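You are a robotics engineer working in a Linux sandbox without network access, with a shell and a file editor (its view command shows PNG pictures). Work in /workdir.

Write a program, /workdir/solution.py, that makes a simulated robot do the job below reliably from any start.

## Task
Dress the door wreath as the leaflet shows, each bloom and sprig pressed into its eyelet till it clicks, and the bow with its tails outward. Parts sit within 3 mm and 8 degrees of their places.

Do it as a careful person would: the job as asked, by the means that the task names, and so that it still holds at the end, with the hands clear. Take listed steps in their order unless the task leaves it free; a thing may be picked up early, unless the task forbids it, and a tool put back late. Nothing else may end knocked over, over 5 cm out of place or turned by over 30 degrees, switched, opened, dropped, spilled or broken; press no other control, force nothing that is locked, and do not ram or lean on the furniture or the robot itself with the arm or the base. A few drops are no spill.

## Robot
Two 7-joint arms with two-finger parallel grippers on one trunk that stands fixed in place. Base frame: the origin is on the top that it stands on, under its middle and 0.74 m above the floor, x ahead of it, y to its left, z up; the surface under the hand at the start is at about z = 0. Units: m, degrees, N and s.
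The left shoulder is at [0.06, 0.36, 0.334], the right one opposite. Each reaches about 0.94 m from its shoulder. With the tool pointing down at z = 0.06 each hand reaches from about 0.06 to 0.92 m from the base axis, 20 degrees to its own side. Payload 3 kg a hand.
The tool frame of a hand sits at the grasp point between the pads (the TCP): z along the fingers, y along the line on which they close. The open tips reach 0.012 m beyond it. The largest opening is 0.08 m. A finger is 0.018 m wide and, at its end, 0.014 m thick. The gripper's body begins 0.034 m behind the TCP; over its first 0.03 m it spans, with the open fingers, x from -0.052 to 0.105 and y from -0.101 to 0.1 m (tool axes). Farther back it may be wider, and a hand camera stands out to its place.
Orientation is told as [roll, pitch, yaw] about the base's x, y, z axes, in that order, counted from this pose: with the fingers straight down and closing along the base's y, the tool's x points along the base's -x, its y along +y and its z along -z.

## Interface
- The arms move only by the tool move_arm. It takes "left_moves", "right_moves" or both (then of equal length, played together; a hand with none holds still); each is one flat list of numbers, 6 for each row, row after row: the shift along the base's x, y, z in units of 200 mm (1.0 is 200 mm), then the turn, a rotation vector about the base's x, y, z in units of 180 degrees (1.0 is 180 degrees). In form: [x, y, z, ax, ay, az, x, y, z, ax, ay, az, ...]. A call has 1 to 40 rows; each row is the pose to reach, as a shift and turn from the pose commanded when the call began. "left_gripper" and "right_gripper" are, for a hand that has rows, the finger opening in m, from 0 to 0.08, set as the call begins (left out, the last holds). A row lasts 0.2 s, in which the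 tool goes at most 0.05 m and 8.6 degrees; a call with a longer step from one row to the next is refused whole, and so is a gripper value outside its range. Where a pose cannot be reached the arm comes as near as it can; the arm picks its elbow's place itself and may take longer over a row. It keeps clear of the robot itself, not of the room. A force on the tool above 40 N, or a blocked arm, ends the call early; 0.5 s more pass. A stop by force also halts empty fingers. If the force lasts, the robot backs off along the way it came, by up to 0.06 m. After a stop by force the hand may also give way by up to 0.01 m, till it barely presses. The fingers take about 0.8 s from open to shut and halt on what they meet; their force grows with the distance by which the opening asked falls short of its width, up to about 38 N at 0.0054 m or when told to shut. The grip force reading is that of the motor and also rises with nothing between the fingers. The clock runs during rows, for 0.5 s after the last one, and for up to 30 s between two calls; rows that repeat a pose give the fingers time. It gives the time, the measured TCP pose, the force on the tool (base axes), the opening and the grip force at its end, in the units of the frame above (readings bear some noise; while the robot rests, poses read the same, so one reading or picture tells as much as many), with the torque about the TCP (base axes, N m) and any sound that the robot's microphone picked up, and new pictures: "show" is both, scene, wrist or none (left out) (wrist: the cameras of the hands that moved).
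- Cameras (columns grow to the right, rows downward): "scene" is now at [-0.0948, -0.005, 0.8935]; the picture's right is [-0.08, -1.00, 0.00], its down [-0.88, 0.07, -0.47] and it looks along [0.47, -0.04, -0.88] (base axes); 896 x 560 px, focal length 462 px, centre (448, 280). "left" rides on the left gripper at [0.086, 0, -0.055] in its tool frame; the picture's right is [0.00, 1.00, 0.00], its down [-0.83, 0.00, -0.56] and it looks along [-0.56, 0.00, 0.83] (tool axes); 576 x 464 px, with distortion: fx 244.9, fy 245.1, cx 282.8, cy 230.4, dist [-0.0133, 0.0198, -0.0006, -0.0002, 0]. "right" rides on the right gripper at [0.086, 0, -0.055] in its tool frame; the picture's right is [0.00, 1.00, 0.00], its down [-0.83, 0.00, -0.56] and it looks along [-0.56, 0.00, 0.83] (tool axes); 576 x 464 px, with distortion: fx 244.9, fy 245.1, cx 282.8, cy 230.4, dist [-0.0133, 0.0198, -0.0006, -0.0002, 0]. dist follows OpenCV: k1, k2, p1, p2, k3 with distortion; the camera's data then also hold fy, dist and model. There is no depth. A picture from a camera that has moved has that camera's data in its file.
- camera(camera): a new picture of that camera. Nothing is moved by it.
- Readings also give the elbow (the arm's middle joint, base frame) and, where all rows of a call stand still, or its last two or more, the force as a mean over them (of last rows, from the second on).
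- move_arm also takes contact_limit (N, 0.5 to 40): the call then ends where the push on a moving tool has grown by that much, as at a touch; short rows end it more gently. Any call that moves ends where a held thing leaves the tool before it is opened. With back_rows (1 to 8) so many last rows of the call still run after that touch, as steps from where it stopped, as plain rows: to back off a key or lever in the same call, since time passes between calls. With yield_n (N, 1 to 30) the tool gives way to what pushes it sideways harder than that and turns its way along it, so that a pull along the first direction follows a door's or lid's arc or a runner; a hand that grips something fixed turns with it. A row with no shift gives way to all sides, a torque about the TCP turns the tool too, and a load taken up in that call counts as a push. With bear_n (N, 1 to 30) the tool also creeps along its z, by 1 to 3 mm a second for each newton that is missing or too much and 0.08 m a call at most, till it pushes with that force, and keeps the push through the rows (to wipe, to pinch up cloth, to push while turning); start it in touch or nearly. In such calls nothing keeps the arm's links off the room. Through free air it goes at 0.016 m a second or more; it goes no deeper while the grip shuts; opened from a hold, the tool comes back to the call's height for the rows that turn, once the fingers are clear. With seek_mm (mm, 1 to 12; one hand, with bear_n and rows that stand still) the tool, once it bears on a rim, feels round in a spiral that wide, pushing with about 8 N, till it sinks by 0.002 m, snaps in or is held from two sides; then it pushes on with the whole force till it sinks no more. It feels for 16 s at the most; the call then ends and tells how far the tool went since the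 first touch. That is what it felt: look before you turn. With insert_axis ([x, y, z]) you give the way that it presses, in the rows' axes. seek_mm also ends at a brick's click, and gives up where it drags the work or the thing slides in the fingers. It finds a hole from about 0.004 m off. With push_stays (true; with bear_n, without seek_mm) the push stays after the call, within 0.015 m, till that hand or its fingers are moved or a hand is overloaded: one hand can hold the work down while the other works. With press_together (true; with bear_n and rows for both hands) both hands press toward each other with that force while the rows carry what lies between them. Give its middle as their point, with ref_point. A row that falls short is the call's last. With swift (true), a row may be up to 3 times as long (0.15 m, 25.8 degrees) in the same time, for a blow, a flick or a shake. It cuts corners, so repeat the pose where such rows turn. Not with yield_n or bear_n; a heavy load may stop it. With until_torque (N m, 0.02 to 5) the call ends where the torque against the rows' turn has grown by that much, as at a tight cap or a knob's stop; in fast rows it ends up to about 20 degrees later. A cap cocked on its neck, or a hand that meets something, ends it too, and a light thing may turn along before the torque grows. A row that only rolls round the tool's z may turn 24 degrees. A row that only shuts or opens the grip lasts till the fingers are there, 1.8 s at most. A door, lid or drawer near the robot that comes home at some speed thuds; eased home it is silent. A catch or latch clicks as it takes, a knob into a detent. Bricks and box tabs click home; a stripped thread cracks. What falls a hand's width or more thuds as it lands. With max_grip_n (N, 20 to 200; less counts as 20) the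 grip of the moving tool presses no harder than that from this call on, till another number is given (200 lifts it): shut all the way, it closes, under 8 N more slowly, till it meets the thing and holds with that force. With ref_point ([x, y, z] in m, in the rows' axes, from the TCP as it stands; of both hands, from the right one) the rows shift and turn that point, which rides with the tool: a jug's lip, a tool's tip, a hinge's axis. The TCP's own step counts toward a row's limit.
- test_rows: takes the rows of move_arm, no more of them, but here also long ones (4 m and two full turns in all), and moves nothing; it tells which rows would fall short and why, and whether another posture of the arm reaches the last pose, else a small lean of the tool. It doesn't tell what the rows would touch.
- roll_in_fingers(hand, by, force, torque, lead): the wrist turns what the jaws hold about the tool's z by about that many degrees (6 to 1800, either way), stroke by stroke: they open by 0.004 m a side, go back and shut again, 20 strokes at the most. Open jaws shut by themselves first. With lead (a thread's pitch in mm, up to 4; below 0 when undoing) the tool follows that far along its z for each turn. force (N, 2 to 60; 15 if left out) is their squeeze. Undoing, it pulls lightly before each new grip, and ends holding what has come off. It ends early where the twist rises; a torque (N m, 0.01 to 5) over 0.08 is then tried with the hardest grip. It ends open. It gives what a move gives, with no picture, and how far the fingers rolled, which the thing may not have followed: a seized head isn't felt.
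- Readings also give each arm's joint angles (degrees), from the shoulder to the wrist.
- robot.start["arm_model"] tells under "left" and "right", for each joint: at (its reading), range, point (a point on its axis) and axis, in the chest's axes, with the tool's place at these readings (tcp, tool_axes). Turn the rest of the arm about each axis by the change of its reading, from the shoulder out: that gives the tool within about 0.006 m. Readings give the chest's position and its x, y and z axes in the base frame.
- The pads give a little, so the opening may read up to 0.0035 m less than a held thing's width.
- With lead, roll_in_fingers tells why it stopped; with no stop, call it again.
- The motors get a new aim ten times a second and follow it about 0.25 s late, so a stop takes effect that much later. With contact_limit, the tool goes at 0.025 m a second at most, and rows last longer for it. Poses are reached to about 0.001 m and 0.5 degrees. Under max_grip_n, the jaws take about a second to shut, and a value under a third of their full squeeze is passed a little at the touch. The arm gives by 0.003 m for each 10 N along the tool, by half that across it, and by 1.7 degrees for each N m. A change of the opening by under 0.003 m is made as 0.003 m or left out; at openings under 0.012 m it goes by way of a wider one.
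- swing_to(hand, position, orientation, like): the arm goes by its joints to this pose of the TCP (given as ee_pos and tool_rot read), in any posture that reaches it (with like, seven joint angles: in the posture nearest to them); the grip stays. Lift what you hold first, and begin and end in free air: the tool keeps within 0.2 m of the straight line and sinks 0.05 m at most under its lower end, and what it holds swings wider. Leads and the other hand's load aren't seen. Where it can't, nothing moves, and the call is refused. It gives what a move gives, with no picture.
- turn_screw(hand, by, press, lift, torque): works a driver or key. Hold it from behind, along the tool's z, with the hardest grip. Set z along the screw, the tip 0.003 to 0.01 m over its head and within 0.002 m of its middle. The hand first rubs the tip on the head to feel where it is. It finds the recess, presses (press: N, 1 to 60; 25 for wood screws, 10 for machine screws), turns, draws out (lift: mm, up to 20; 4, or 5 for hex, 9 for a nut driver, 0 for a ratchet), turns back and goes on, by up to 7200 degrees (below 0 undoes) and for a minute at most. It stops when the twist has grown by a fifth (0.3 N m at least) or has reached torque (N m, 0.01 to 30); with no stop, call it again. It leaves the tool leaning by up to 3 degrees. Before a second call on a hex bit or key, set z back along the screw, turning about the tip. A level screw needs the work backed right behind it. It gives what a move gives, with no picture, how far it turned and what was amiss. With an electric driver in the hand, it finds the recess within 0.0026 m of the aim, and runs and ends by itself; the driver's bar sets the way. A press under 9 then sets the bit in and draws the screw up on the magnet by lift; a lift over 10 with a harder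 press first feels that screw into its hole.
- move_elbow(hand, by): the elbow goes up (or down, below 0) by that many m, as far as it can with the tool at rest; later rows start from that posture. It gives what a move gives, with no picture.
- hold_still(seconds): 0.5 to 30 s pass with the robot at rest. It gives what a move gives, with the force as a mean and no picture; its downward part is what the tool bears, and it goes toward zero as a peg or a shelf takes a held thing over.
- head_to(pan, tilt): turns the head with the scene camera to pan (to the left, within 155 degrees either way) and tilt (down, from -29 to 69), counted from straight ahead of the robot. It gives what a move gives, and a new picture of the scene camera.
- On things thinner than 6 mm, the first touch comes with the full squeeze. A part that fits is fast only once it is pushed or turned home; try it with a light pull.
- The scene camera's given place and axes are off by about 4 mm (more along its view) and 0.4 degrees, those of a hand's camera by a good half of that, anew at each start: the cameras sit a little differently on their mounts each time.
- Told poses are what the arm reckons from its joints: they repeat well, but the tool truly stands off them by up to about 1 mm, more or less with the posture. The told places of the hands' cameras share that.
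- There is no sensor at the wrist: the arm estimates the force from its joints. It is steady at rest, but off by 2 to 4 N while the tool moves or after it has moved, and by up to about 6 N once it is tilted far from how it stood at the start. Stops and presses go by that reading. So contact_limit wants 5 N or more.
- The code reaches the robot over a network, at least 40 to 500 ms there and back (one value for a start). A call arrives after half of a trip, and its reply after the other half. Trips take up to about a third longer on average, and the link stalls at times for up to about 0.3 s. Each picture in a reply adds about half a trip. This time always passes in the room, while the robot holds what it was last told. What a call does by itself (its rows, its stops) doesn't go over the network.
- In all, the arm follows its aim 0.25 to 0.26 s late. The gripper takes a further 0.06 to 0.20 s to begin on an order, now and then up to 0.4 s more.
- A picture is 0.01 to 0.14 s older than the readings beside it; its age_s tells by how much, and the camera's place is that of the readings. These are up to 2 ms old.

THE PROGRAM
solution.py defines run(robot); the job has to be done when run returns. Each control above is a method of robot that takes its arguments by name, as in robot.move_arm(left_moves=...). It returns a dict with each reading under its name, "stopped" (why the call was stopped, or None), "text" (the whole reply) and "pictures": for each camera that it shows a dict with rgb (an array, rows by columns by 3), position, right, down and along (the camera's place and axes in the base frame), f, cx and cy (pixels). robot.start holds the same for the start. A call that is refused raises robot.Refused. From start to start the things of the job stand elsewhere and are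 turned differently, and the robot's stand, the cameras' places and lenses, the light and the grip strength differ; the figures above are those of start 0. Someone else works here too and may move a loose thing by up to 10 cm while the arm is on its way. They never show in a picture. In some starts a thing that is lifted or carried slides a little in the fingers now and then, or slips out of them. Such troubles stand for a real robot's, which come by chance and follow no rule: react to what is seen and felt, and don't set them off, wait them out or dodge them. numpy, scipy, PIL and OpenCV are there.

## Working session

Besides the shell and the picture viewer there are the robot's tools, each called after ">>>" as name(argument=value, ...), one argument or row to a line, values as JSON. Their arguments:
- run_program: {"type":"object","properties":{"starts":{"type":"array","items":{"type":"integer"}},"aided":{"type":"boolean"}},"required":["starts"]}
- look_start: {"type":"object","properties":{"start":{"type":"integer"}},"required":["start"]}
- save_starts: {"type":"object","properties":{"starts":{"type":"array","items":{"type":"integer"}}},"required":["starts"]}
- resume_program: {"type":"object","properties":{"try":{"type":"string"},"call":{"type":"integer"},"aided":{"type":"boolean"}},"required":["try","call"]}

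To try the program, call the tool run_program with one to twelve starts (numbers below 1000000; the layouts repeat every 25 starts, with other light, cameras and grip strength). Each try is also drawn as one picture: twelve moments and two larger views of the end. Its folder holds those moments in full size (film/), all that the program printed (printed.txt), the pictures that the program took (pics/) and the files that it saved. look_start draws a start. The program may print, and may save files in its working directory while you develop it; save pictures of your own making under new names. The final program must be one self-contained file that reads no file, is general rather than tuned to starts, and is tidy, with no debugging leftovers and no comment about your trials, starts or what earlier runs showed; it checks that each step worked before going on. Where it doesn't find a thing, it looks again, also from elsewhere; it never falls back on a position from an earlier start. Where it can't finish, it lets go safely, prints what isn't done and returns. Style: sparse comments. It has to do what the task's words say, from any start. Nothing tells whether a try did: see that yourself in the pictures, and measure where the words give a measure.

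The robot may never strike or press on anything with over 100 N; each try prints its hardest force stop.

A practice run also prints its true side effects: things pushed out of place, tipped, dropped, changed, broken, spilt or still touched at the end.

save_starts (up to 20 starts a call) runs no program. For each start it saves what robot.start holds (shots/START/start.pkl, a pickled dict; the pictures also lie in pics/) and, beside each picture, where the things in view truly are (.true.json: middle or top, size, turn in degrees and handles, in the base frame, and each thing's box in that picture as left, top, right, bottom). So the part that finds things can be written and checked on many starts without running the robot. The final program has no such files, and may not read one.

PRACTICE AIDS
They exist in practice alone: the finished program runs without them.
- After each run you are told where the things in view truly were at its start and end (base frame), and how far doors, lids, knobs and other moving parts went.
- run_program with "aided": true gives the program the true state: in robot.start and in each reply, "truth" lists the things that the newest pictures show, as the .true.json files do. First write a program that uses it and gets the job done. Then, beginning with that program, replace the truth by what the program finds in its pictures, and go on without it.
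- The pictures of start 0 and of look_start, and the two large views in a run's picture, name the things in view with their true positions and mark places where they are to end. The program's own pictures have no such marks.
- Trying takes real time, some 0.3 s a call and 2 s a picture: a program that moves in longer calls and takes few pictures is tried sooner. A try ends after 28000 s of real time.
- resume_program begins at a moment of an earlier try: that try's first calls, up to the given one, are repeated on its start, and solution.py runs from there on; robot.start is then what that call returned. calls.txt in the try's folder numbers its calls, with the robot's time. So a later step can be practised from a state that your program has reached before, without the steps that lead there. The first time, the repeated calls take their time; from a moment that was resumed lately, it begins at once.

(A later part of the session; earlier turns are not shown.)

```bash
cd /workdir && cat src/d_pic.py src/e_fit.py
```

```text
# ---------------------------------------------------------------- pictures

def ramp(values, low, high):
    return np.clip((values - low) / (high - low), 0, 1).astype(np.float32)


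def blur(image, sigma):
    return cv2.GaussianBlur(image, (0, 0), sigma)


def plane(xs, ys, z):
    return np.stack(np.broadcast_arrays(xs[:, None], ys, z), -1)


def nudge(pose, change):
    """The pose moved in its own axes by a shift and a rotation vector."""
    return pose @ frame(change[:3], rotation(change[3:]))


def camera_pose(data):
    return frame(data['position'], Rotation.from_matrix(np.stack([data['right'], data['down'], data['along']], 1)).as_matrix())


class Picture:
    """A picture as tones: log red over green, log green over blue and log green, all zero on the table's wood."""

    def __init__(self, data, pose, covers, wood=None):
        self.pose, self.lens = pose, data.get('dist', np.zeros(5))
        self.focal, self.middle = np.array([data['f'], data.get('fy', data['f'])]), np.array([data['cx'], data['cy']])
        logs = np.log(data['rgb'].astype(np.float32) + 4)
        self.tone = np.dstack([logs[..., 0] - logs[..., 1], logs[..., 1] - logs[..., 2], logs[..., 1]])
        self.range = np.full(logs.shape[:2], 9, np.float32)
        self.cover(covers)
        self.wood = self.find_wood() if wood is None else wood
        self.tone -= self.wood

    def cover(self, bodies):
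        """Leaves out what lies behind these convex bodies."""
        for body in bodies:
            if ((body - self.pose[:3, 3]) @ self.pose[:3, 2]).mean() > 0.02:
                layer = np.full_like(self.range, 9)
                near = norm(body - self.pose[:3, 3], axis=1).min() - 0.02
                cv2.fillConvexPoly(layer, cv2.convexHull(np.rint(self.pixels(body)).astype(np.int32)), near)
                np.minimum(self.range, layer, out=self.range)

    def find_wood(self):
        tones, shown = self.sample(plane(np.arange(0.12, 0.48, 0.005), np.arange(-0.42, 0.36, 0.005), 0.0))
        tones = tones[shown]
        yellow = tones @ [0.5, 1, 0]
        low, high = np.percentile(yellow, (55, 82))
        return np.median(tones[(yellow >= low) & (yellow <= high)], 0)

    def pixels(self, points):
        local = (points - self.pose[:3, 3]) @ self.pose[:3, :3]
        flat = np.clip(local[..., :2] / np.maximum(local[..., 2:], 0.01), -3, 3)
        x, y, square = flat[..., 0], flat[..., 1], (flat ** 2).sum(-1, keepdims=True)
        k1, k2, p1, p2, k3 = self.lens
        skew = 2 * flat * (p1 * y + p2 * x)[..., None] + square * np.array([p2, p1])
        return (flat * (1 + square * (k1 + square * (k2 + square * k3))) + skew) * self.focal + self.middle

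    def sample(self, points):
        """The tones at a sheet of points, and which of these are in open view."""
        at = self.pixels(points).astype(np.float32)
        return (cv2.remap(self.tone, at, None, cv2.INTER_LINEAR, borderMode=cv2.BORDER_REPLICATE),
                cv2.remap(self.range, at, None, cv2.INTER_NEAREST) > norm(points - self.pose[:3, 3], axis=-1))


def hue(tone):
    """Magenta against green: zero on wood, boards and anything grey, in light and shade."""
    return 0.84 * tone[..., 0] - 0.54 * tone[..., 1]


def bumps(tone, size):
    """Contrast that runs in all directions, unlike that of edges and grain; `size` is its scale in pixels."""
    light = blur(tone[..., 2] + tone[..., 0] * np.minimum(np.abs(hue(tone)), 0.6), 0.45 * size)
    dx, dy = np.gradient(light)
    xx, xy, yy = (blur(product, 1.5 * size) for product in (dx * dx, dx * dy, dy * dy))
    return size * np.sqrt(np.maximum((xx + yy) / 2 - np.hypot((xx - yy) / 2, xy), 0))


def greyness(tone):
    return ramp(-tone[..., 1], 0.08, 0.2)


BALL = np.array([p / norm(p) for p in lattice(*[(-1, 0, 1)] * 3) if p.any()]) * 1.08


def corners(solid):
    half = np.array(solid.half, float)
    if solid.bend is not None:
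        half[:2] = half[0] + solid.bend
    return carry(solid.pose, lattice(*[(-1, 1)] * 3) * (half + solid.pad))


def finger_covers(tool, opening):
    pad = lattice((-.0105, .0105), (-.001, .0155), (.0135, -.009))
    shank = np.vstack([lattice((-.0115, .0115), (.003, .018), [-.008]), lattice((-.013, .013), (.0, .032), [-.036])])
    return [carry(tool, (body + [0, opening / 2, 0]) * [1, side, 1]) for body in (pad, shank) for side in (1, -1)]


def robot_covers(joints, openings, camera):
    covers = [corners(solid) for solid in MAST[:3] + ROBOT[1:]]
    for hand in HANDS:
        tool = links(hand, joints[hand])[6]
        own = (BALL_LINK >= 5) * (hand == camera)
        covers += [centre + BALL * radius for centre, radius in zip(arm_balls(hand, joints[hand])[~own], BALL_RADIUS[~own])]
        if hand != camera:
            covers += finger_covers(tool, openings[hand])
    return covers


# ---------------------------------------------------------------- the parts' shapes and poses

# A part's frame has its origin at the stem's tip and z toward the head; a bow's tails point along y. Sizes in mm.
HEAD, STEM, PEARL, BERRIES = np.eye(4, 3) * 255


def lathe(*profile):
    angles = np.linspace(0, 2 * np.pi, 16, endpoint=False)
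    return np.array([(r * np.cos(a), r * np.sin(a), h) for r, h in profile for a in angles])


def bow_pieces(loop=((5, 5.2, 21), (24, 10, 29.8), (30, 11.4, 30.6), (34, 12, 27.5), (35.5, 12, 23),
                     (34, 12, 18.3), (30, 11.4, 15.6), (24, 10, 15.3), (5, 5.2, 18)),
               tail=((7, 4, 14.5), (24.5, 35, 14), (12.5, 28, 14), (9, 35.5, 14), (0, 7, 14.5))):
    pieces = [(STEM, lattice((-8, 8), (-2.25, 2.25), (0, 12))), (HEAD, lattice((-5.5, 5.5), (-7, 7), (12.5, 26.5)))]
    for side in (1, -1):
        for ends in zip(loop, loop[1:]):
            pieces.append((HEAD, np.array([(side * x, s * y, z) for x, y, z in ends for s in (1, -1)])))
        for corners in ((0, 1, 2, 4), (0, 2, 3, 4)):
            pieces.append((HEAD, np.array(tail)[list(corners)] * [side, 1, 1]))
    return pieces


STALK = [(STEM, lathe((2.7, 0), (2.7, 12))), (STEM, lathe((7.8, 12), (7.8, 15)))]
ROSE = STALK + [(HEAD, lathe((9, 15), (15, 21), (17.7, 28), (17.5, 32), (14, 38), (9, 41)))]
SHAPES = {
    'bow': bow_pieces(), 'red rose': ROSE, 'pink rose': ROSE,
    'sprig': STALK + [(STEM, lathe((7, 15), (16, 22), (13, 31))), (BERRIES, lathe((7, 33), (5, 36)))],
    'pompom': STALK + [(HEAD, lathe((11, 15), (18, 20), (17, 27), (13, 33))), (PEARL, lathe((3.7, 34), (2.3, 36.5)))]}
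SHAPES = {kind: [(paint, points / 1000) for paint, points in pieces] for kind, pieces in SHAPES.items()}
OUTLINE = {kind: np.vstack([points for _, points in pieces]) for kind, pieces in SHAPES.items()}
CORE = np.array([0, 0, 0.025])


def core(pose):
    return pose[..., :3, 3] + pose[..., :3, :3] @ CORE


def greenness(tone):
    return ramp(-hue(tone), 0.15, 0.45) * ramp(-tone[..., 0], 0.1, 0.3)


def evidence(kind, tone, grain):
    """How much each pixel looks like the part's head, its green and its pearl; `grain` is the pixels in a petal."""
    tint, green = hue(tone), greenness(tone)
    head = pearl = np.zeros_like(green)
    if kind == 'pompom':
        rough = bumps(tone, grain) * ramp(blur(np.abs(tint), 1.5 * grain), 0.3, 0.12)
        level = max(np.sort(rough, axis=None)[-int(150 * grain ** 2)], 0.03)
        white = ramp(-tone[..., 1], 0.1, 0.22)
        head = ramp(rough, 0.3 * level, 0.6 * level) * (1 - white) * (1 - green)
        pearl = white * ramp(blur(head, 3 * grain), 0.45, 0.6) * ramp(tone[..., 2] - blur(tone[..., 2], 3 * grain), -0.05, 0.1)
    elif kind != 'sprig':
        head = ramp(tint, 0.15, 0.5) if kind == 'pink rose' else ramp(tint, 0.25, 0.9)
    return np.dstack([head, green, pearl])


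class Sight:
    """What one picture shows of a part, on a sheet that faces the camera at the part's place."""

    def __init__(self, picture, kind, centre, radius, covers=(), pitch=0.0007):
        along = centre - picture.pose[:3, 3]
        self.eye, self.focal, self.half = picture.pose[:3, 3], norm(along) / pitch, int(radius / pitch / 4) * 4
        down = np.cross(along, picture.pose[:3, 0])
        self.axes = np.stack([axis / norm(axis) for axis in (np.cross(down, along), down, along)], 1)
        steps = (np.arange(-self.half, self.half) + 0.5) * pitch
        tone, shown = picture.sample(centre + steps[None, :, None] * self.axes[:, 0] + steps[:, None, None] * self.axes[:, 1])
        known = shown.astype(np.uint8)
        for cover in covers:
            if ((cover - self.eye) @ self.axes[:, 2]).min() > 0.01:
                cv2.fillConvexPoly(known, cv2.convexHull(self.corners(cover)), 0, shift=4)
        self.pieces, self.known = SHAPES[kind], known[..., None].astype(np.float32)
        self.seen = evidence(kind, tone, 0.00135 / pitch)
        self.points, self.cuts = OUTLINE[kind], np.cumsum([len(points) for _, points in self.pieces])[:-1]
        self.middles = np.array([points.mean(0) for _, points in self.pieces])

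    def corners(self, points):
        local = (points - self.eye) @ self.axes
        return np.rint(16 * (local[:, :2] / np.maximum(local[:, 2:], 0.01) * self.focal + self.half - 0.5)).astype(np.int32)

    def draw(self, pose):
        image = np.zeros(self.seen.shape, np.uint8)
        corners = np.split(self.corners(carry(pose, self.points)), self.cuts)
        for i in np.argsort(-norm(carry(pose, self.middles) - self.eye, axis=1)):
            cv2.fillConvexPoly(image, cv2.convexHull(corners[i]), self.pieces[i][0].tolist(), cv2.LINE_AA, 4)
        return image * np.float32(1 / 255)

    def misfit(self, pose, cell):
        """Differences between the drawn part and the picture, averaged over cells of so many pixels."""
        size = 2 * self.half // cell
        small = cv2.resize((self.draw(pose) - self.seen) * self.known, (size, size), interpolation=cv2.INTER_AREA)
        return (blur(small, 0.7) * np.float32([cell, 1.3 * cell, 1.3 * cell])).ravel()

    def overlap(self, pose):
        drawn, seen = self.draw(pose) * self.known, self.seen * self.known
        near = cv2.dilate(drawn.max(2), np.ones((13, 13)))[..., None]
        return np.minimum(drawn, seen).sum() / max(np.maximum(drawn, seen * near).sum(), 200)


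def settle(sights, pose, belief, cells=(4, 2), rounds=7):
    """Pose that best explains the sights, and its cost; `belief` gives further residuals of a pose."""
    pivot = frame(CORE)
    for cell in cells:
        def residuals(trial):
            return np.concatenate([sight.misfit(trial, cell) for sight in sights] + [np.float32(belief(trial))])

        def moved(change):
            return nudge(pose @ pivot, change * [1, 1, 1, 40, 40, 40] * 0.00035 * cell) @ inverse(pivot)

        now = residuals(pose)
        for _ in range(rounds):
            slopes = np.array([residuals(moved(unit / 2)) - residuals(moved(-unit / 2)) for unit in np.eye(6)])
            change = np.linalg.solve(slopes @ slopes.T + 0.2 * cell * np.eye(6), -slopes @ now)
            trials = [moved(change * share) for share in (0.5, 1, 2)]
            results = [residuals(trial) for trial in trials]
            best = np.argmin([result @ result for result in results])
            gain = now @ now - results[best] @ results[best]
            if gain > 0:
                pose, now = trials[best], results[best]
            if gain < 0.002 * (now @ now):
                break
    return pose, now @ now


def stance(centre, tilt, toward, twist=0.0):
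    axes = spin(2, toward) @ spin(1, tilt) @ spin(2, twist)
    return frame(centre - axes @ CORE, axes)


def locate(sights, kind, centre):
    """Pose of a part that lies anyhow near the centre."""
    def belief(pose):
        lowest = carry(pose, OUTLINE[kind])[:, 2].min()
        return [1500 * (lowest - np.clip(lowest, 0, 0.02))]

    turns = rad(np.arange(0, 360, 45))
    if kind == 'bow':
        guesses = [stance(centre, rad(tilt), turn, rad(90)) for tilt in (0, 60, 100, 180) for turn in turns]
    else:
        guesses = [stance(centre, rad(tilt), 0) for tilt in (0, 180)]
        guesses += [stance(centre, rad(tilt), turn) for tilt in (55, 135) for turn in turns]
    first = sorted((settle(sights, guess, belief, [8], 3) for guess in guesses), key=lambda fit: fit[1])
    second = min((settle(sights, pose, belief, [4]) for pose, _ in first[:5]), key=lambda fit: fit[1])
    return settle(sights, second[0], belief, [2])[0]
```

```bash
cd /workdir && cat src/f_find.py src/g_world.py
```

```text
# ---------------------------------------------------------------- finding things on the table

RING_TOP, BOARD_TOP, BOARD_HALF = 0.0203, 0.018, np.array([0.14, 0.102])
CARD = np.array([(0, -.21, .01), (0, .21, .01), (.157, .21, .263), (.157, -.21, .263)])
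ORDER = ('bow', 'sprig', 'red rose', 'pompom', 'pink rose')
# The leaflet's pattern, from the bow's slot round either half of the ring; the ring's x points at the slot.
PATTERN = ('sprig', 'red rose', 'pompom', 'pink rose', 'sprig', 'pink rose', 'pompom', 'red rose')
SEAT_KINDS = ['bow'] + [kind for kind in PATTERN for _ in range(2)]
SEATS = np.array([(0.119, 0, RING_TOP)] + [spin(2, side * rad(31 + 19.867 * k)) @ [0.114 if k % 2 else 0.122, 0, RING_TOP]
                                           for k in range(8) for side in (1, -1)])
Find = namedtuple('Find', 'kind centre strength length')
PITCH = 0.002
XS, YS = np.arange(-0.12, 0.9, PITCH), np.arange(-1.0, 1.0, PITCH)


def placed(spots):
    spots = np.asarray(spots, float)
    return frame(spots * [1, 1, 0], spin(2, spots[..., 2]))


def search(score, *axes):
    """The place (x, y, turn) with the best score, from a grid that is then narrowed."""
    spots, steps = lattice(*axes), np.array([axis[1] - axis[0] if len(axis) > 1 else 0 for axis in axes])
    for _ in range(5):
        scores = np.concatenate([score(placed(spots[i:i + 8000])) for i in range(0, len(spots), 8000)])
        steps = steps / 2
        best, spots = spots[scores.argmax()], spots[scores.argmax()] + lattice(*[range(-2, 3)] * 3) * steps
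    return placed(best), scores.max()


def read(chart, points):
    cells = ((points[..., 1::-1] - [YS[0], XS[0]]) / PITCH).astype(np.float32)
    return cv2.remap(chart, cells, None, cv2.INTER_LINEAR)


def circle(radius, count):
    return spin(2, np.linspace(0, 2 * np.pi, count, endpoint=False)) @ [radius, 0, 0]


def rim(points, count):
    return np.vstack([np.linspace(a, b, count, endpoint=False) for a, b in zip(points, np.roll(points, 1, 0))])


def charts(pictures, height):
    return [picture.sample(plane(XS, YS, height)) for picture in pictures]


def merged(layers):
    """Mean of charts, each with its weights."""
    total = sum(weight for _, weight in layers)
    return np.float32(sum(chart * weight for chart, weight in layers) / np.maximum(total, 0.5))


def find_table(pictures):
    """Lowest and highest x and y of the table's top."""
    wood = merged([((1 - greyness(tone)) * (np.abs(hue(tone)) < 0.15), shown) for tone, shown in charts(pictures, 0.0)])
    solid = cv2.morphologyEx(np.uint8(wood > 0.6), cv2.MORPH_OPEN, np.ones((9, 9)))
    _, labels, stats, _ = cv2.connectedComponentsWithStats(cv2.dilate(solid, np.ones((21, 21))))
    rows, columns = np.nonzero(solid * (labels == 1 + stats[1:, 4].argmax()))
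    return np.percentile(np.c_[XS[rows], YS[columns]], (0.3, 99.7), axis=0)


def find_leaflet(picture, table):
    middle = CARD.mean(0)
    inner, outer = (rim(middle + (CARD - middle) * scale, 10) for scale in ([.96, .975, .96], [1.1, 1.06, 1.1]))

    def paper(poses, points):
        tone, shown = picture.sample(carry(poses, points))
        return greyness(tone) + 2 * np.clip(tone[..., 2], -0.6, 0.6), shown

    def score(poses):
        (inside, a), (outside, b) = paper(poses, inner), paper(poses, outer)
        return (np.clip(inside - outside, -0.6, 0.6) * a * b).mean(1)

    return search(score, np.arange(table[1, 0] - 0.34, table[1, 0] - 0.08, 0.007), np.arange(*table[:, 1], 0.007),
                  rad(np.arange(-9, 10, 3)))[0]


def find_boards(pictures, table):
    grey = merged([(greyness(tone) - 0.5, shown) for tone, shown in charts(pictures, BOARD_TOP)])
    square = np.array([(1, 1, 0), (1, -1, 0), (-1, -1, 0), (-1, 1, 0)])
    inner, outer = (rim(square * np.r_[BOARD_HALF + margin, 0], 6) for margin in (-0.007, 0.007))
    grey, boards = blur(grey, 2.5), []

    def score(poses):
        taken = sum(norm(poses[:, :3, 3] - board[:3, 3], axis=1) < 0.2 for board in boards)
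        return (read(grey, carry(poses, inner)) - read(grey, carry(poses, outer))).mean(1) - taken

    for _ in range(2):
        board, fit = search(score, np.arange(0.1, table[1, 0] - 0.1, 0.01), np.arange(*table[:, 1], 0.01),
                            rad(np.arange(-90, 90, 6)))
        if fit > 0.25:
            boards.append(board)
    return boards


def find_ring(pictures, filled, near=None):
    """The ring's pose and how clearly it showed: first its dark band, then its holes and the parts on it."""
    layers = charts(pictures, RING_TOP)
    light = merged([(np.clip(tone[..., 2], -0.6, 0.2) * (1 - greyness(tone)), shown) for tone, shown in layers])
    band = [circle(radius, 24) for radius in (0.08, 0.1, 0.132, 0.152)]

    def round_score(poses):
        inner, low, high, outer = (read(light, carry(poses, points)) for points in band)
        return (np.clip(inner - low, -0.3, 0.3) + np.clip(outer - high, -0.3, 0.3)).mean(1)

    if near is None:
        near = search(round_score, np.arange(0.1, 0.7, 0.006), np.arange(-0.6, 0.6, 0.006), [0])[0]
        turns = rad(np.arange(0, 360, 2.0))
    else:
        turns = heading(near) + rad(np.arange(-8, 9, 2.0))
    free = np.array([i not in filled for i in range(len(SEATS))])
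    fits = []
    for tone, shown in layers:
        spots = np.clip(np.abs(blur(tone[..., 2], 4.5) - blur(tone[..., 2], 1.6)), 0, 0.3) * shown
        spots = np.float32(spots - blur(spots, 6))

        def hole_score(poses):
            return read(spots, carry(poses, SEATS[free])).mean(1)

        fits.append(search(hole_score, *(near[:2, 3, None] + np.arange(-0.016, 0.017, 0.004)), turns))
    return max(fits, key=lambda fit: fit[1])


def on_board(boards, points, margin=0.0):
    inside = np.zeros(np.shape(points)[:-1], bool)
    for board in boards:
        inside |= (np.abs((points - board[:3, 3]) @ board[:3, :2]) < BOARD_HALF + margin).all(-1)
    return inside


def length_of(layers, i, j):
    """Length of the red patch at a cell, in the picture that shows it shortest."""
    lengths = []
    for red, weight in layers:
        window = np.s_[max(i - 30, 0):i + 31, max(j - 30, 0):j + 31]
        _, labels = cv2.connectedComponents(cv2.dilate(np.uint8(red[window] > 0.3), np.ones((3, 3))))
        label = labels[min(i, 30), min(j, 30)]
        if weight[i, j] > 0.95 and label:
            lengths.append(max(cv2.minAreaRect(np.argwhere(labels == label).astype(np.float32))[1]) * PITCH)
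    return min(lengths, default=0.0)


def find_parts(pictures, table, boards):
    """Kind, centre and strength of everything that looks like a part, the strongest first."""
    disc = cv2.getStructuringElement(cv2.MORPH_ELLIPSE, (15, 15)).astype(np.float32)
    cells = plane(XS, YS, 0.026)
    over_board = on_board(boards, cells, -0.02)
    layers, reds = {'warm': [], 'red': [], 'sprig': [], 'pompom': []}, []
    for tone, shown in charts(pictures, 0.026):
        def mean(chart):
            return cv2.filter2D(np.float32(chart * shown), -1, disc / disc.sum())

        tint, share = hue(tone), mean(1)
        rough = np.maximum(ramp(bumps(tone, 1.0), 0.015, 0.05), 0.7 * over_board)
        cream = rough * (1 - greyness(tone)) * ramp(np.abs(blur(tint, 3)), 0.2, 0.1)
        looks = ramp(tint, 0.2, 0.5), ramp(tone[..., 0] + tone[..., 1], 0.4, 0.9), greenness(tone), cream
        for name, chart in zip(layers, looks):
            layers[name].append((mean(chart) / np.maximum(share, 0.4), ramp(share, 0.4, 0.9)))
        reds.append((looks[0], share))
    maps = {name: merged(layer) for name, layer in layers.items()}
    inside = ((cells[..., :2] > table[0] - 0.02) & (cells[..., :2] < table[1] + 0.02)).all(-1)
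    found = []
    for name in ('warm', 'sprig', 'pompom'):
        chart = blur(maps[name], 2.5) * inside
        for i, j in np.argwhere((chart == cv2.dilate(chart, np.ones((15, 15)))) & (chart > 0.12)):
            kind = name if name != 'warm' else 'red rose' if maps['red'][i, j] > 0.35 * maps[name][i, j] else 'pink rose'
            found.append(Find(kind, cells[i, j], chart[i, j], length_of(reds, i, j) if kind == 'red rose' else 0))
    return sorted(found, key=lambda find: -find.strength)


def find_eyelets(picture, ring, seats):
    """Pixels of the open eyelets that show, by seat."""
    steps = np.arange(-55, 56) * 0.0002
    radius = np.hypot(*np.meshgrid(steps[30:-30], steps[30:-30])) - 0.0032
    edge = radius * np.exp(-(radius / 0.0006) ** 2)
    edge = np.float32(np.where(edge > 0, edge / edge[edge > 0].sum(), -edge / edge[edge < 0].sum()))
    found = {}
    for seat in seats:
        sheet = plane(steps, steps, 0.0) + carry(ring, SEATS)[seat]
        tone, shown = picture.sample(sheet)
        scores = cv2.matchTemplate(np.log(np.exp(tone[..., 2]) + 0.06), edge, cv2.TM_CCORR)
        i, j = np.unravel_index(scores.argmax(), scores.shape)
        disc = np.s_[i + 5:i + 46, j + 5:j + 46]
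        if 0 < min(i, j) and max(i, j) < 60 and scores[i, j] > 0.2 and shown[disc].all() and abs(hue(tone[disc]).mean() + 0.2) < 0.35:
            found[seat] = picture.pixels(sheet[i + 25, j + 25])
    return found


# ---------------------------------------------------------------- what is known of the table

STEM_LENGTH, SEATED_DEPTH, BOARD_FLOOR = 0.012, 0.0118, 0.006


class Part:
    def __init__(self, kind, centre, pose=None):
        self.kind, self.centre, self.pose = kind, centre, pose

    def place(self, pose):
        self.centre, self.pose = core(pose), pose

    def solid(self):
        if self.pose is None:
            radius = 0.034 if self.kind == 'bow' else 0.013
            return Solid(frame((*self.centre[:2], 0.022)), (radius, 1, 0.018), 0.009, 0)
        if self.kind == 'bow':
            return Solid(self.pose @ frame((0, 0.012, 0.0215)), (0.0335, 0.022, 0.0075), 0.002)
        return Solid(self.pose @ frame((0, 0, 0.027)), (0.0105, 1, 0.006), 0.008, 0)

    def hull(self):
        return corners(self.solid()) if self.pose is None else carry(self.pose @ frame(CORE), (OUTLINE[self.kind] - CORE) * 1.15)


class World:
    def __init__(self):
        self.table = self.leaflet = self.ring = None
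        self.boards, self.parts, self.filled, self.false = [], [], set(), []

    def card(self):
        return carry(self.leaflet, CARD.mean(0) + (CARD - CARD.mean(0)) * 1.06)

    def free(self, kind=None):
        return [seat for seat, name in enumerate(SEAT_KINDS) if seat not in self.filled and kind in (None, name)]

    def seat(self, seat, turn=0.0):
        """Pose of a part that sits home; the bow's tails point away from the ring's middle."""
        return self.ring @ frame(SEATS[seat] - SEATED_DEPTH * Z, spin(2, np.asarray(turn) - np.pi / 2))

    def seated(self):
        return [Part(SEAT_KINDS[seat], core(self.seat(seat)), self.seat(seat)) for seat in self.filled]

    def floor(self, points):
        return BOARD_TOP * on_board(self.boards, points)

    def room(self):
        """The table, the walls along its far and right edges, the shelf above it and the leaflet."""
        far, right = self.table[1, 0], self.table[0, 1]
        leaflet = Solid(frame((far, 0, 0)), (0.24, 2, 0.28))
        if self.leaflet is not None:
            far, slope = min(far, self.leaflet[0, 3] + 0.19), CARD[3] - CARD[0]
            face = self.leaflet @ frame(CARD.mean(0), spin(1, np.arctan2(slope[0], slope[2])))
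            leaflet = Solid(face @ frame((0.1, 0, 0)), (0.1, 0.21, norm(slope) / 2), 0.012)
        return [Solid(frame((0, 0, -1)), (2, 2, 1)), Solid(frame((far + 1, 0, 0)), (1, 2, 2), 0.012), leaflet,
                Solid(frame((0, right - 1, 0)), (2, 1, 2), 0.012), Solid(frame((far + 0.77, 0, 1.68)), (1, 2, 1), 0.01)]

    def things(self, but=None):
        return ([Solid(self.ring @ frame((0, 0, 0.01)), (0.023, 1, 0.0103), 0, 0.116)] +
                [Solid(board @ frame((0, 0, 0.008)), (*BOARD_HALF, 0.009), 0.001) for board in self.boards] +
                [part.solid() for part in self.parts + self.seated() if part is not but])

    def take_stock(self, pictures):
        """Lists the parts that are not on the ring yet."""
        taken = [part.centre for part in self.seated()]
        finds = [find for find in find_parts(pictures, self.table, self.boards)
                 if all(norm(find.centre - centre) > 0.03 for centre in taken) and
                 not (0 in self.filled and find.kind == 'red rose' and distance(self.seated_bow(), find.centre) < 0.008) and
                 all(kind != find.kind or norm(find.centre - centre) > 0.02 for kind, centre in self.false)]
        self.parts = []
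        if 0 not in self.filled:
            reds = [find for find in finds if find.kind == 'red rose' and
                    all(kind != 'bow' or norm(find.centre - centre) > 0.02 for kind, centre in self.false)]
            for bow in sorted(reds, key=lambda find: find.strength - max(find.length - 0.046, 0) / 0.02)[:1]:
                twins = [find for find in reds if norm(find.centre - bow.centre) < 0.05 and abs(find.length - bow.length) < 0.004]
                self.parts.append(Part('bow', np.mean([find.centre for find in twins], 0)))
                finds = [find for find in finds if not any(find is twin for twin in twins)]
        for kind in ('red rose', 'pink rose', 'sprig', 'pompom'):
            same = [find for find in finds if find.kind == kind and all(norm(find.centre - part.centre) > 0.03 for part in self.parts)]
            if kind == 'pompom':
                same.sort(key=lambda find: 0.4 * (abs(norm((find.centre - self.ring[:3, 3])[:2]) - 0.116) < 0.04) - find.strength)
            self.parts += [Part(kind, find.centre) for find in same[:len(self.free(kind))]]

    def seated_bow(self):
        return Part('bow', None, self.seat(0)).solid()
```

```bash
cd /workdir && cat src/h_job.py
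```

```text
# ---------------------------------------------------------------- the job

HOVER, NEAR = 0.075, 0.035
OPENING = {kind: 0.08 if kind == 'bow' else 0.056 for kind in ORDER}
WIDTH = {kind: 0.07 if kind == 'bow' else 0.035 for kind in ORDER}
OVERHEAD = Solid(frame((0, 0, -1)), (2, 2, 1.055))
Stop = namedtuple('Stop', 'cost tool joints index')


def pointing(position, yaw=0.0, pitch=0.0):
    """A tool that points down, turned about the vertical and leant so that its camera rises."""
    return frame(position, spin(2, yaw) @ spin(1, pitch) @ DOWN)


def rest_pose(hand):
    return pointing((0.27, SHOULDER[hand][1], 0.5), 0, rad(15))


def grips(kind):
    """Tool poses in a part's frame that pinch its head's widest round, their lean from its axis and their flaws."""
    waist = {'bow': 0.023, 'sprig': 0.022, 'pompom': 0.023}.get(kind, 0.029)
    turns = (90, 270) if kind == 'bow' else range(0, 360, 15)
    turn, lean, across, deep = lattice(rad(turns), rad(np.arange(-175, 180, 5)), (-.006, 0, .006), (0, .003, .0065, .0095)).T
    axes = spin(2, turn) @ spin(1, lean) @ DOWN
    flaws = 200 * np.abs(across) + 150 * np.abs(deep - max(0.0285 - waist, 0.002)) + 1.0 * (deep > 0.008)
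    return frame(waist * Z - across[:, None] * axes[:, :, 0] - deep[:, None] * axes[:, :, 2], axes), lean, flaws


def slant(tools):
    return np.arccos(np.clip(-tools[..., 2, 2], -1, 1))


class Job:
    def __init__(self, robot):
        self.robot, self.arms, self.world = robot, Arms(robot), World()
        self.mount = {hand: inverse(self.arms.tool(hand)) @ camera_pose(robot.start['pictures'][hand]) for hand in HANDS}
        self.wood, self.hand, self.held, self.grip = {}, None, None, None
        self.rest, self.shunned = {}, []

    # Looking

    def picture(self, camera, reply=None):
        arms = self.arms
        data = (reply or arms.reply)['pictures'][camera]
        covers = robot_covers({hand: arms.joints(hand) for hand in HANDS}, {hand: arms.width(hand) for hand in HANDS}, camera)
        pose = camera_pose(data)
        if camera in HANDS:
            pose = arms.tool(camera) @ self.mount[camera]
            covers += finger_covers(arms.tool(camera), arms.width(camera))
        if self.world.leaflet is not None:
            covers.append(self.world.card())
        picture = Picture(data, pose, covers, self.wood.get(camera))
        self.wood[camera] = picture.wood
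        return picture

    def overview(self):
        """Pictures of the whole table, from the head and both resting hands."""
        self.use(None)
        pictures = [self.picture('scene', self.robot.head_to(pan=0, tilt=65))]
        self.arms.reply = self.robot.move_arm(left_moves=[0.0] * 6, right_moves=[0.0] * 6, show='wrist')
        return pictures + [self.picture(hand) for hand in HANDS]

    def survey(self):
        world, pictures = self.world, self.overview()
        world.table = find_table(pictures)
        world.leaflet = find_leaflet(pictures[0], world.table)
        for picture in pictures:
            picture.cover([world.card()])
        world.boards = find_boards(pictures, world.table)
        if world.ring is None:
            world.ring = find_ring(pictures, world.filled)[0]
        world.take_stock(pictures)

    def viewpoint(self, hands, target, used, reach=0.17):
        """Moves a hand so that its camera sees the target from a side not yet used; None if there is none."""
        options = []
        for hand in hands:
            space, near = self.space(hand), self.arms.joints(hand)
            for yaw in rad(np.arange(-180, 180, 30)):
                for pitch, length in ((0, 1), (-15, 1.15), (20, 1.15), (0, 1.4), (40, 1.3)):
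                    axes = pointing((0, 0, 0), yaw, rad(pitch))
                    eye = axes @ self.mount[hand]
                    sightline = eye[:3, :3] @ [0, -0.07, 1]
                    tool = shifted(axes, target - eye[:3, 3] - reach * length * sightline)
                    new = min([norm(sightline - (target - old) / norm(target - old)) for old in used], default=1)
                    if new < 0.4 or space.hand_gap(tool) < 0.015:
                        continue
                    joints, costs = space.ranked(tool, near)
                    if len(joints):
                        options.append((costs[0] + 0.6 * (hand != self.hand) + length - 2 * min(new, 0.85), hand, joints[0]))
                        break
        for _, hand, joints in sorted(options, key=lambda option: option[0])[:1]:
            self.travel(hand, joints)
            self.arms.go(hand, show='wrist')
            return self.picture(hand)

    def calibrate(self):
        """Finds the ring and how each camera sits on its hand, from the eyelets seen from three sides."""
        world, seen = self.world, []
        for hand in HANDS:
            used = []
            for _ in range(3):
                picture = self.viewpoint([hand], carry(world.ring, [[0, 0, RING_TOP]])[0], used, 0.21)
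                if picture:
                    used.append(picture.pose[:3, 3])
                    ring = find_ring([picture], world.filled, world.ring)[0]
                    seen.append((hand, picture, picture.pose, find_eyelets(picture, ring, world.free()[1:])))
        if sum(len(eyelets) >= 6 for *_, eyelets in seen) < 4:
            raise Setback('the ring does not show clearly')

        def residuals(x):
            ring, out = world.ring @ placed(x[12:]), [x[:12] / np.tile([0.003] * 3 + [0.006] * 3, 2) * 0.5]
            for hand, picture, pose, eyelets in seen:
                picture.pose = nudge(pose, x[6 * HANDS.index(hand):][:6])
                out += [picture.pixels(carry(ring, SEATS)[seat]) - pixel for seat, pixel in eyelets.items()]
            return np.concatenate(out)

        fit = least_squares(residuals, np.zeros(15), loss='soft_l1', f_scale=0.7, x_scale=1e-3)
        self.mount = {hand: nudge(self.mount[hand], fit.x[6 * i:][:6]) for i, hand in enumerate(HANDS)}
        world.ring = world.ring @ placed(fit.x[12:])
        return fit

    def check_ring(self, picture, seat):
        """Corrects the ring's pose by the eyelets round a seat."""
        world = self.world
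        eyelets = find_eyelets(picture, world.ring, [other for other in world.free() if other])
        if not eyelets:
            return False

        def residuals(x):
            seats = carry(world.ring @ placed(x), SEATS)
            return np.concatenate([x / [0.005, 0.005, 0.01]] + [
                (picture.pixels(seats[other]) - pixel) / (0.4 + 8 * norm(SEATS[other] - SEATS[seat])) for other, pixel in eyelets.items()])

        world.ring = world.ring @ placed(least_squares(residuals, np.zeros(3), loss='cauchy', f_scale=2, x_scale=1e-3).x)
        return len(eyelets)

    def sights(self, pictures, part, pitch=0.0007):
        covers = [other.hull() for other in self.world.parts + self.world.seated()
                  if other is not part and (other.kind == 'sprig' or other.kind[-3:] == part.kind[-3:] or other.kind == 'bow' or part.kind == 'bow')]
        return [Sight(picture, part.kind, part.centre, 0.062 if part.kind == 'bow' else 0.044, covers, pitch) for picture in pictures]

    def spot(self, picture, part):
        """Moves a part's centre to where this picture shows it."""
        world = self.world
        kind = 'red rose' if part.kind == 'bow' else part.kind
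        finds = [find for find in find_parts([picture], world.table, world.boards) if find.kind == kind and
                 norm(find.centre - part.centre) < 0.035]
        if not finds:
            raise Setback('the %s is not where it was seen' % part.kind)
        part.centre = np.mean([find.centre for find in finds[:2 if part.kind == 'bow' else 1]], 0)

    def measure(self, pictures, part):
        """Sets a resting part's pose from close pictures."""
        sights = self.sights(pictures, part)
        pose = locate(sights, part.kind, part.centre)
        if leaning(pose) < rad(22) and (part.kind != 'bow' or on_board(self.world.boards, pose[:3, 3], -0.01)):
            height = BOARD_FLOOR * on_board(self.world.boards, pose[:3, 3], 0.012)
            pose = settle(sights, pose, lambda trial: np.r_[150 * trial[:2, 2], 8000 * (trial[2, 3] - height)], [2])[0]
        fits = [sight.overlap(pose) for sight in sights]
        if fits[-1] < 0.4:
            raise Setback('the %s does not show where it should be' % part.kind)
        part.place(pose)
        return fits

    def feel(self, picture):
        """Updates how the held part sits in the fingers."""
        tool, part, before = self.arms.tool(self.hand), self.held, inverse(self.grip)
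        part.place(tool @ before)
        sights = self.sights([picture], part, 0.00045)
        into = inverse(tool)

        def belief(trial):
            now = into @ trial
            turn = rotvec(now[:3, :3] @ before[:3, :3].T)
            shift = (now - before)[:3] @ np.r_[CORE, 1]
            return np.r_[shift * [1500, 0, 3000], 8000 * core(now)[1], turn * [40, 20, 40]]

        pose = settle(sights, part.pose, belief, (8, 4, 2))[0]
        self.grip = inverse(pose) @ tool
        part.place(pose)
        picture.cover([part.hull()])
        return sights[0].overlap(pose)

    # Moving

    def skin(self, hand, opening=None):
        skin = hand_skin(opening or self.arms.width(hand))
        if self.held and hand == self.hand:
            points = carry(inverse(self.grip), OUTLINE[self.held.kind][::3])
            skin = np.vstack([skin, np.c_[points, np.full(len(points), 0.002)]])
        return skin

    def space(self, hand, solids=None, skin=None):
        other = OTHER[hand]
        joints = self.rest[other] if other == self.hand else self.arms.joints(other)
        return Space(hand, self.world.room() + ([OVERHEAD] if solids is None else solids), joints,
                     self.skin(hand) if skin is None else skin)

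    def use(self, hand):
        """Makes this the working hand; the other one rests out of the way."""
        if self.hand not in (None, hand):
            self.arms.travel(self.space(self.hand), self.rest[self.hand])
        self.hand = hand

    def travel(self, hand, joints):
        self.use(hand)
        self.arms.travel(self.space(hand), joints)

    def best_stop(self, space, tools, costs):
        """The best of these tool poses that the arm can come straight down to, with the joints above it."""
        near, best, failed = self.arms.joints(space.hand), None, []
        for index in costs.argsort():
            if np.isinf(costs[index]) or len(failed) > 250 or (best and costs[index] > best.cost - 1.0):
                break
            if failed and np.abs(tools[failed] - tools[index]).max((1, 2)).min() < 0.05:
                continue
            failed.append(index)
            options, strains = space.ranked(tools[index], near)
            for joints, strain in list(zip(options, strains))[:12:4]:
                path = follow(space.hand, joints, shifted(tools[index], HOVER * Z), 3)
                if path is not None and space.body_gap(path).min() > 0:
                    if not best or costs[index] + strain < best.cost:
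                        best = Stop(costs[index] + strain, tools[index], path[-1], index)
                    break
        return best

    # Planning

    def plan_seat(self, hand, kind, grip):
        world = self.world
        turns = [0.0] if kind == 'bow' else rad(np.arange(0, 360, 10))
        seats = [(seat, turn) for seat in world.free(kind) for turn in turns]
        tools = np.array([world.seat(seat, turn) for seat, turn in seats]) @ grip
        space = self.space(hand, world.things(self.held), hand_skin(min(WIDTH[kind] + 0.008, 0.08)))
        stop = self.best_stop(space, tools, space.tightness(tools, 0.0015))
        return stop and (stop, *seats[stop.index])

    def plan_grip(self, part):
        """Hand and grip for a part: one that can seat it if there is any, else one that can stand it up."""
        holds, lean, costs = grips(part.kind)
        tools = part.pose @ holds
        usable = slant(tools) < rad(62)
        usable[usable] = skin_gap([part.solid()], tools[usable], PALM_SKIN[:67]) > 0.001
        for tool in self.shunned:
            usable &= np.abs(tools - tool).max((1, 2)) > 0.15
        holds, lean, tools = holds[usable], lean[usable], tools[usable]
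        beyond = np.maximum(np.maximum(lean - rad(45), -lean - rad(28)), 0)
        costs = costs[usable] + 2 * np.abs(lean + rad(10)) + 2 * slant(tools) ** 2 + 12 * beyond
        spaces = [self.space(hand, self.world.things(part), hand_skin(OPENING[part.kind])) for hand in HANDS]
        costs += spaces[0].tightness(tools, 0.002)
        plans = []
        for space in spaces:
            left = costs.copy()
            for _ in range(6):
                stop = self.best_stop(space, tools, left)
                if not stop:
                    break
                seat = self.plan_seat(space.hand, part.kind, holds[stop.index])
                cost = stop.cost + 0.5 * (space.hand != self.hand) + (seat[0].cost if seat else 12)
                plans.append((cost, space.hand, holds[stop.index], stop))
                if seat or beyond[stop.index] > rad(15):
                    break
                left[np.abs(lean - lean[stop.index]) < rad(7)] = np.inf
        if not plans:
            raise Setback('the %s is out of reach' % part.kind)
        return min(plans, key=lambda plan: plan[0])[1:]

    # Steps

    def pick(self, part):
        arms, world, pictures = self.arms, self.world, []
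        if not on_board(world.boards, part.centre, -0.012) or part.kind == 'bow' or part.pose is not None:
            for _ in range(2):
                picture = self.viewpoint(HANDS, part.centre, [old.pose[:3, 3] for old in pictures])
                if picture:
                    self.spot(picture, part)
                    pictures.append(picture)
        if pictures:
            self.measure(pictures, part)
        else:
            part.pose = stance(part.centre * [1, 1, 0] + (BOARD_FLOOR + CORE[2]) * Z, 0, 0)
        for _ in range(3):
            planned = part.pose
            hand, grip, stop = self.plan_grip(part)
            if abs(arms.width(hand) - OPENING[part.kind]) > 0.003:
                arms.go(hand, opening=OPENING[part.kind])
            self.travel(hand, stop.joints)
            arms.go(hand, shifted(stop.tool, HOVER * Z), show='wrist')
            pictures.append(self.picture(hand))
            if len(pictures) == 1:
                self.spot(pictures[0], part)
            self.measure(pictures, part)
            if norm(core(planned) - part.centre) < 0.012 and planned[:3, 2] @ part.pose[:3, 2] > np.cos(rad(8)):
                break

        def target():
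            pose = part.pose
            if part.kind != 'bow':
                swing = np.cross(planned[:3, 2], pose[:3, 2])
                pose = frame(pose[:3, 3], rotation(swing) @ planned[:3, :3])
            return pose @ grip

        if not arms.reaches(hand, shifted(target(), NEAR * Z), target()):
            self.shunned.append(stop.tool)
            raise Setback('the %s arm does not get down to the %s' % (hand, part.kind))
        arms.go(hand, shifted(target(), NEAR * Z), show='wrist', step=0.02)
        pictures.append(self.picture(hand))
        self.measure(pictures, part)
        tool = target()
        if not arms.go(hand, shifted(tool, 0.028 * Z), tool, step=0.005, contact_limit=8):
            self.shunned.append(stop.tool)
            arms.go(hand, shifted(arms.aim[hand], HOVER * Z))
            raise Setback('the %s hand touched something beside the %s' % (hand, part.kind))
        arms.go(hand, opening=0)
        if abs(arms.width(hand) - WIDTH[part.kind]) > 0.007:
            arms.go(hand, opening=OPENING[part.kind])
            arms.go(hand, shifted(tool, HOVER * Z))
            raise Setback('the fingers missed the %s' % part.kind)
        self.held, self.grip = part, inverse(part.pose) @ arms.tool(hand)
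        world.parts.remove(part)
        arms.go(hand, shifted(tool, 0.016 * Z), step=0.006)
        arms.go(hand, shifted(tool, HOVER * Z), show='wrist')
        self.check_hold()
        self.feel(self.picture(hand))

    def check_hold(self):
        if self.held and self.arms.width(self.hand) < 0.02:
            kind, self.held = self.held.kind, None
            raise Setback('the %s slipped out of the fingers' % kind)

    def let_go(self):
        arms, hand = self.arms, self.hand
        arms.go(hand, opening=min(arms.width(hand) + 0.009, 0.08), hold=1)
        self.held = None
        arms.go(hand, shifted(arms.aim[hand], 0.025 * Z), step=0.008)
        arms.go(hand, shifted(arms.aim[hand], (HOVER - 0.025) * Z), show='wrist')

    def insert(self, stop, seat, turn):
        """Presses the held part into its eyelet; true if it clicked."""
        arms, world, hand = self.arms, self.world, self.hand
        self.travel(hand, stop.joints)
        axes = world.seat(seat, turn)[:3, :3]

        def above(height):
            pose = arms.aim[hand] @ inverse(self.grip)
            upright = axes if self.held.kind == 'bow' else rotation(np.cross(pose[:3, 2], Z)) @ pose[:3, :3]
            return frame(carry(world.ring, SEATS)[seat] + height * Z, upright) @ self.grip

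        for height in (0.045, 0.012):
            arms.go(hand, above(height), show='wrist')
            self.check_hold()
            picture = self.picture(hand)
            self.feel(picture)
            if not self.check_ring(picture, seat) and height > 0.03:
                raise Setback('the eyelets do not show')
        arms.go(hand, above(0.004), step=0.005)
        heard = ''
        if not arms.go(hand, above(-0.0045), step=0.003, contact_limit=7):
            self.check_hold()
            arms.go(hand, hold=1, bear_n=8, seek_mm=4, insert_axis=[0, 0, -1])
            heard += arms.reply['text']
        if 'snap' not in heard:
            home = above(-SEATED_DEPTH - 0.0015)
            arms.go(hand, shifted(arms.aim[hand], (home[2, 3] - arms.aim[hand][2, 3]) * Z), step=0.003, contact_limit=28)
            heard += arms.reply['text']
        arms.go(hand, shifted(arms.tool(hand), 0.0003 * Z))
        if 'snap' not in heard:
            arms.go(hand, shifted(arms.aim[hand], 0.06 * Z), step=0.008)
            return False
        world.filled.add(seat)
        self.let_go()
        return True

    def set_down(self):
        """Puts the held part on a clear spot, as nearly upright as the hand can turn it."""
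        arms, world, hand, part = self.arms, self.world, self.hand, self.held
        spots = lattice(np.arange(0.1, world.table[1, 0] - 0.1, 0.03), np.arange(world.table[0, 1] + 0.12, world.table[1, 1] - 0.1, 0.03), [0])
        spots[:, 2] = world.floor(spots)
        level = np.where(spots[:, 2] > 0, on_board(world.boards, spots, -0.045), True)
        room = clearance(world.room()[1:] + world.things() + MAST + ROBOT, (spots + 0.012 * Z * (1 + 8 * (spots[:, 2:] > 0)))[:, None], np.zeros(1), 0.15)
        parts = clearance([other.solid() for other in world.parts + world.seated()], (spots + 0.02 * Z)[:, None], np.zeros(1), 0.15)
        room = np.minimum(room, parts)
        reach = np.array([norm((spots - SHOULDER[side])[:, :2], axis=1) for side in HANDS])
        worth = np.minimum(room, 0.11) * 30 - 4 * np.abs(reach[HANDS.index(hand)] - 0.38) - 0.5 * norm(spots - part.centre, axis=1) - 9 * ~level
        best = worth.argsort()[::-1][:6]
        held = inverse(self.grip)
        options = lattice(best, rad(np.arange(-180, 180, 20)), rad(np.arange(-35, 56, 5)))
        lean = np.arctan2(held[0, 2], -held[2, 2])
        options = np.vstack([options, lattice(best, rad(np.arange(-180, 180, 20)), [lean])])
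        index = options[:, 0].astype(int)
        tools = pointing(spots[index], options[:, 1], options[:, 2])
        poses = tools @ held
        lowest = carry(poses, OUTLINE[part.kind])[..., 2].min(-1)
        tools = shifted(tools, np.c_[spots[index, :2] - core(poses)[:, :2], spots[index, 2] - lowest])
        tilt = leaning(poses)
        costs = worth.max() - worth[index] + np.where(tilt < rad(4), 0, 5 + 4 * np.abs(tilt - rad(48)))
        space = self.space(hand, world.things(), hand_skin(min(WIDTH[part.kind] + 0.01, 0.08)))
        stop = self.best_stop(space, tools, costs + space.tightness(tools, 0.0015))
        if stop:
            self.travel(hand, stop.joints)
            arms.go(hand, shifted(stop.tool, 0.012 * Z))
            self.check_hold()
            arms.go(hand, shifted(stop.tool, -0.002 * Z), step=0.002, contact_limit=6)
            arms.go(hand, shifted(arms.tool(hand), 0.0003 * Z))
            part.place(arms.tool(hand) @ held)
            self.let_go()
            world.parts.append(part)
            return
        raise Setback('no room to set the %s down' % part.kind)

    def fit(self, part):
        for _ in range(4):
            self.pick(part)
            for _ in range(3):
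                plan = self.plan_seat(self.hand, part.kind, self.grip)
                if not plan:
                    break
                if self.insert(*plan):
                    return
            self.set_down()
        raise Setback('the %s does not go in' % part.kind)

    def prepare(self):
        arms = self.arms
        self.world.table = find_table([self.picture('scene', self.robot.head_to(pan=0, tilt=65))])
        for hand in HANDS:
            arms.go(hand, pointing((0.38, np.clip(arms.aim[hand][1, 3], -0.36, 0.5), 0.34)), step=0.04, opening=OPENING['sprig'])
            space = self.space(hand)
            self.rest[hand] = space.ranked(rest_pose(hand))[0][0]
            arms.travel(space, self.rest[hand])
        self.survey()
        self.calibrate()

    def dress(self):
        world, setbacks = self.world, 0
        self.prepare()
        for kind in ORDER:
            while world.free(kind):
                try:
                    parts = [part for part in world.parts if part.kind == kind]
                    if not parts:
                        raise Setback('no %s in sight' % kind)
                    self.fit(min(parts, key=lambda part: (on_board(world.boards, part.centre, -0.012),
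                                                          (part.centre[1] > world.ring[1, 3]) != (self.hand == 'left'))))
                except Setback as setback:
                    print('Setback:', setback)
                    setbacks += 1
                    if setbacks > 6:
                        raise
                    self.check_hold()
                    if self.held:
                        self.set_down()
                    self.survey()
        self.use(None)


def run(robot):
    Job(robot).dress()
```

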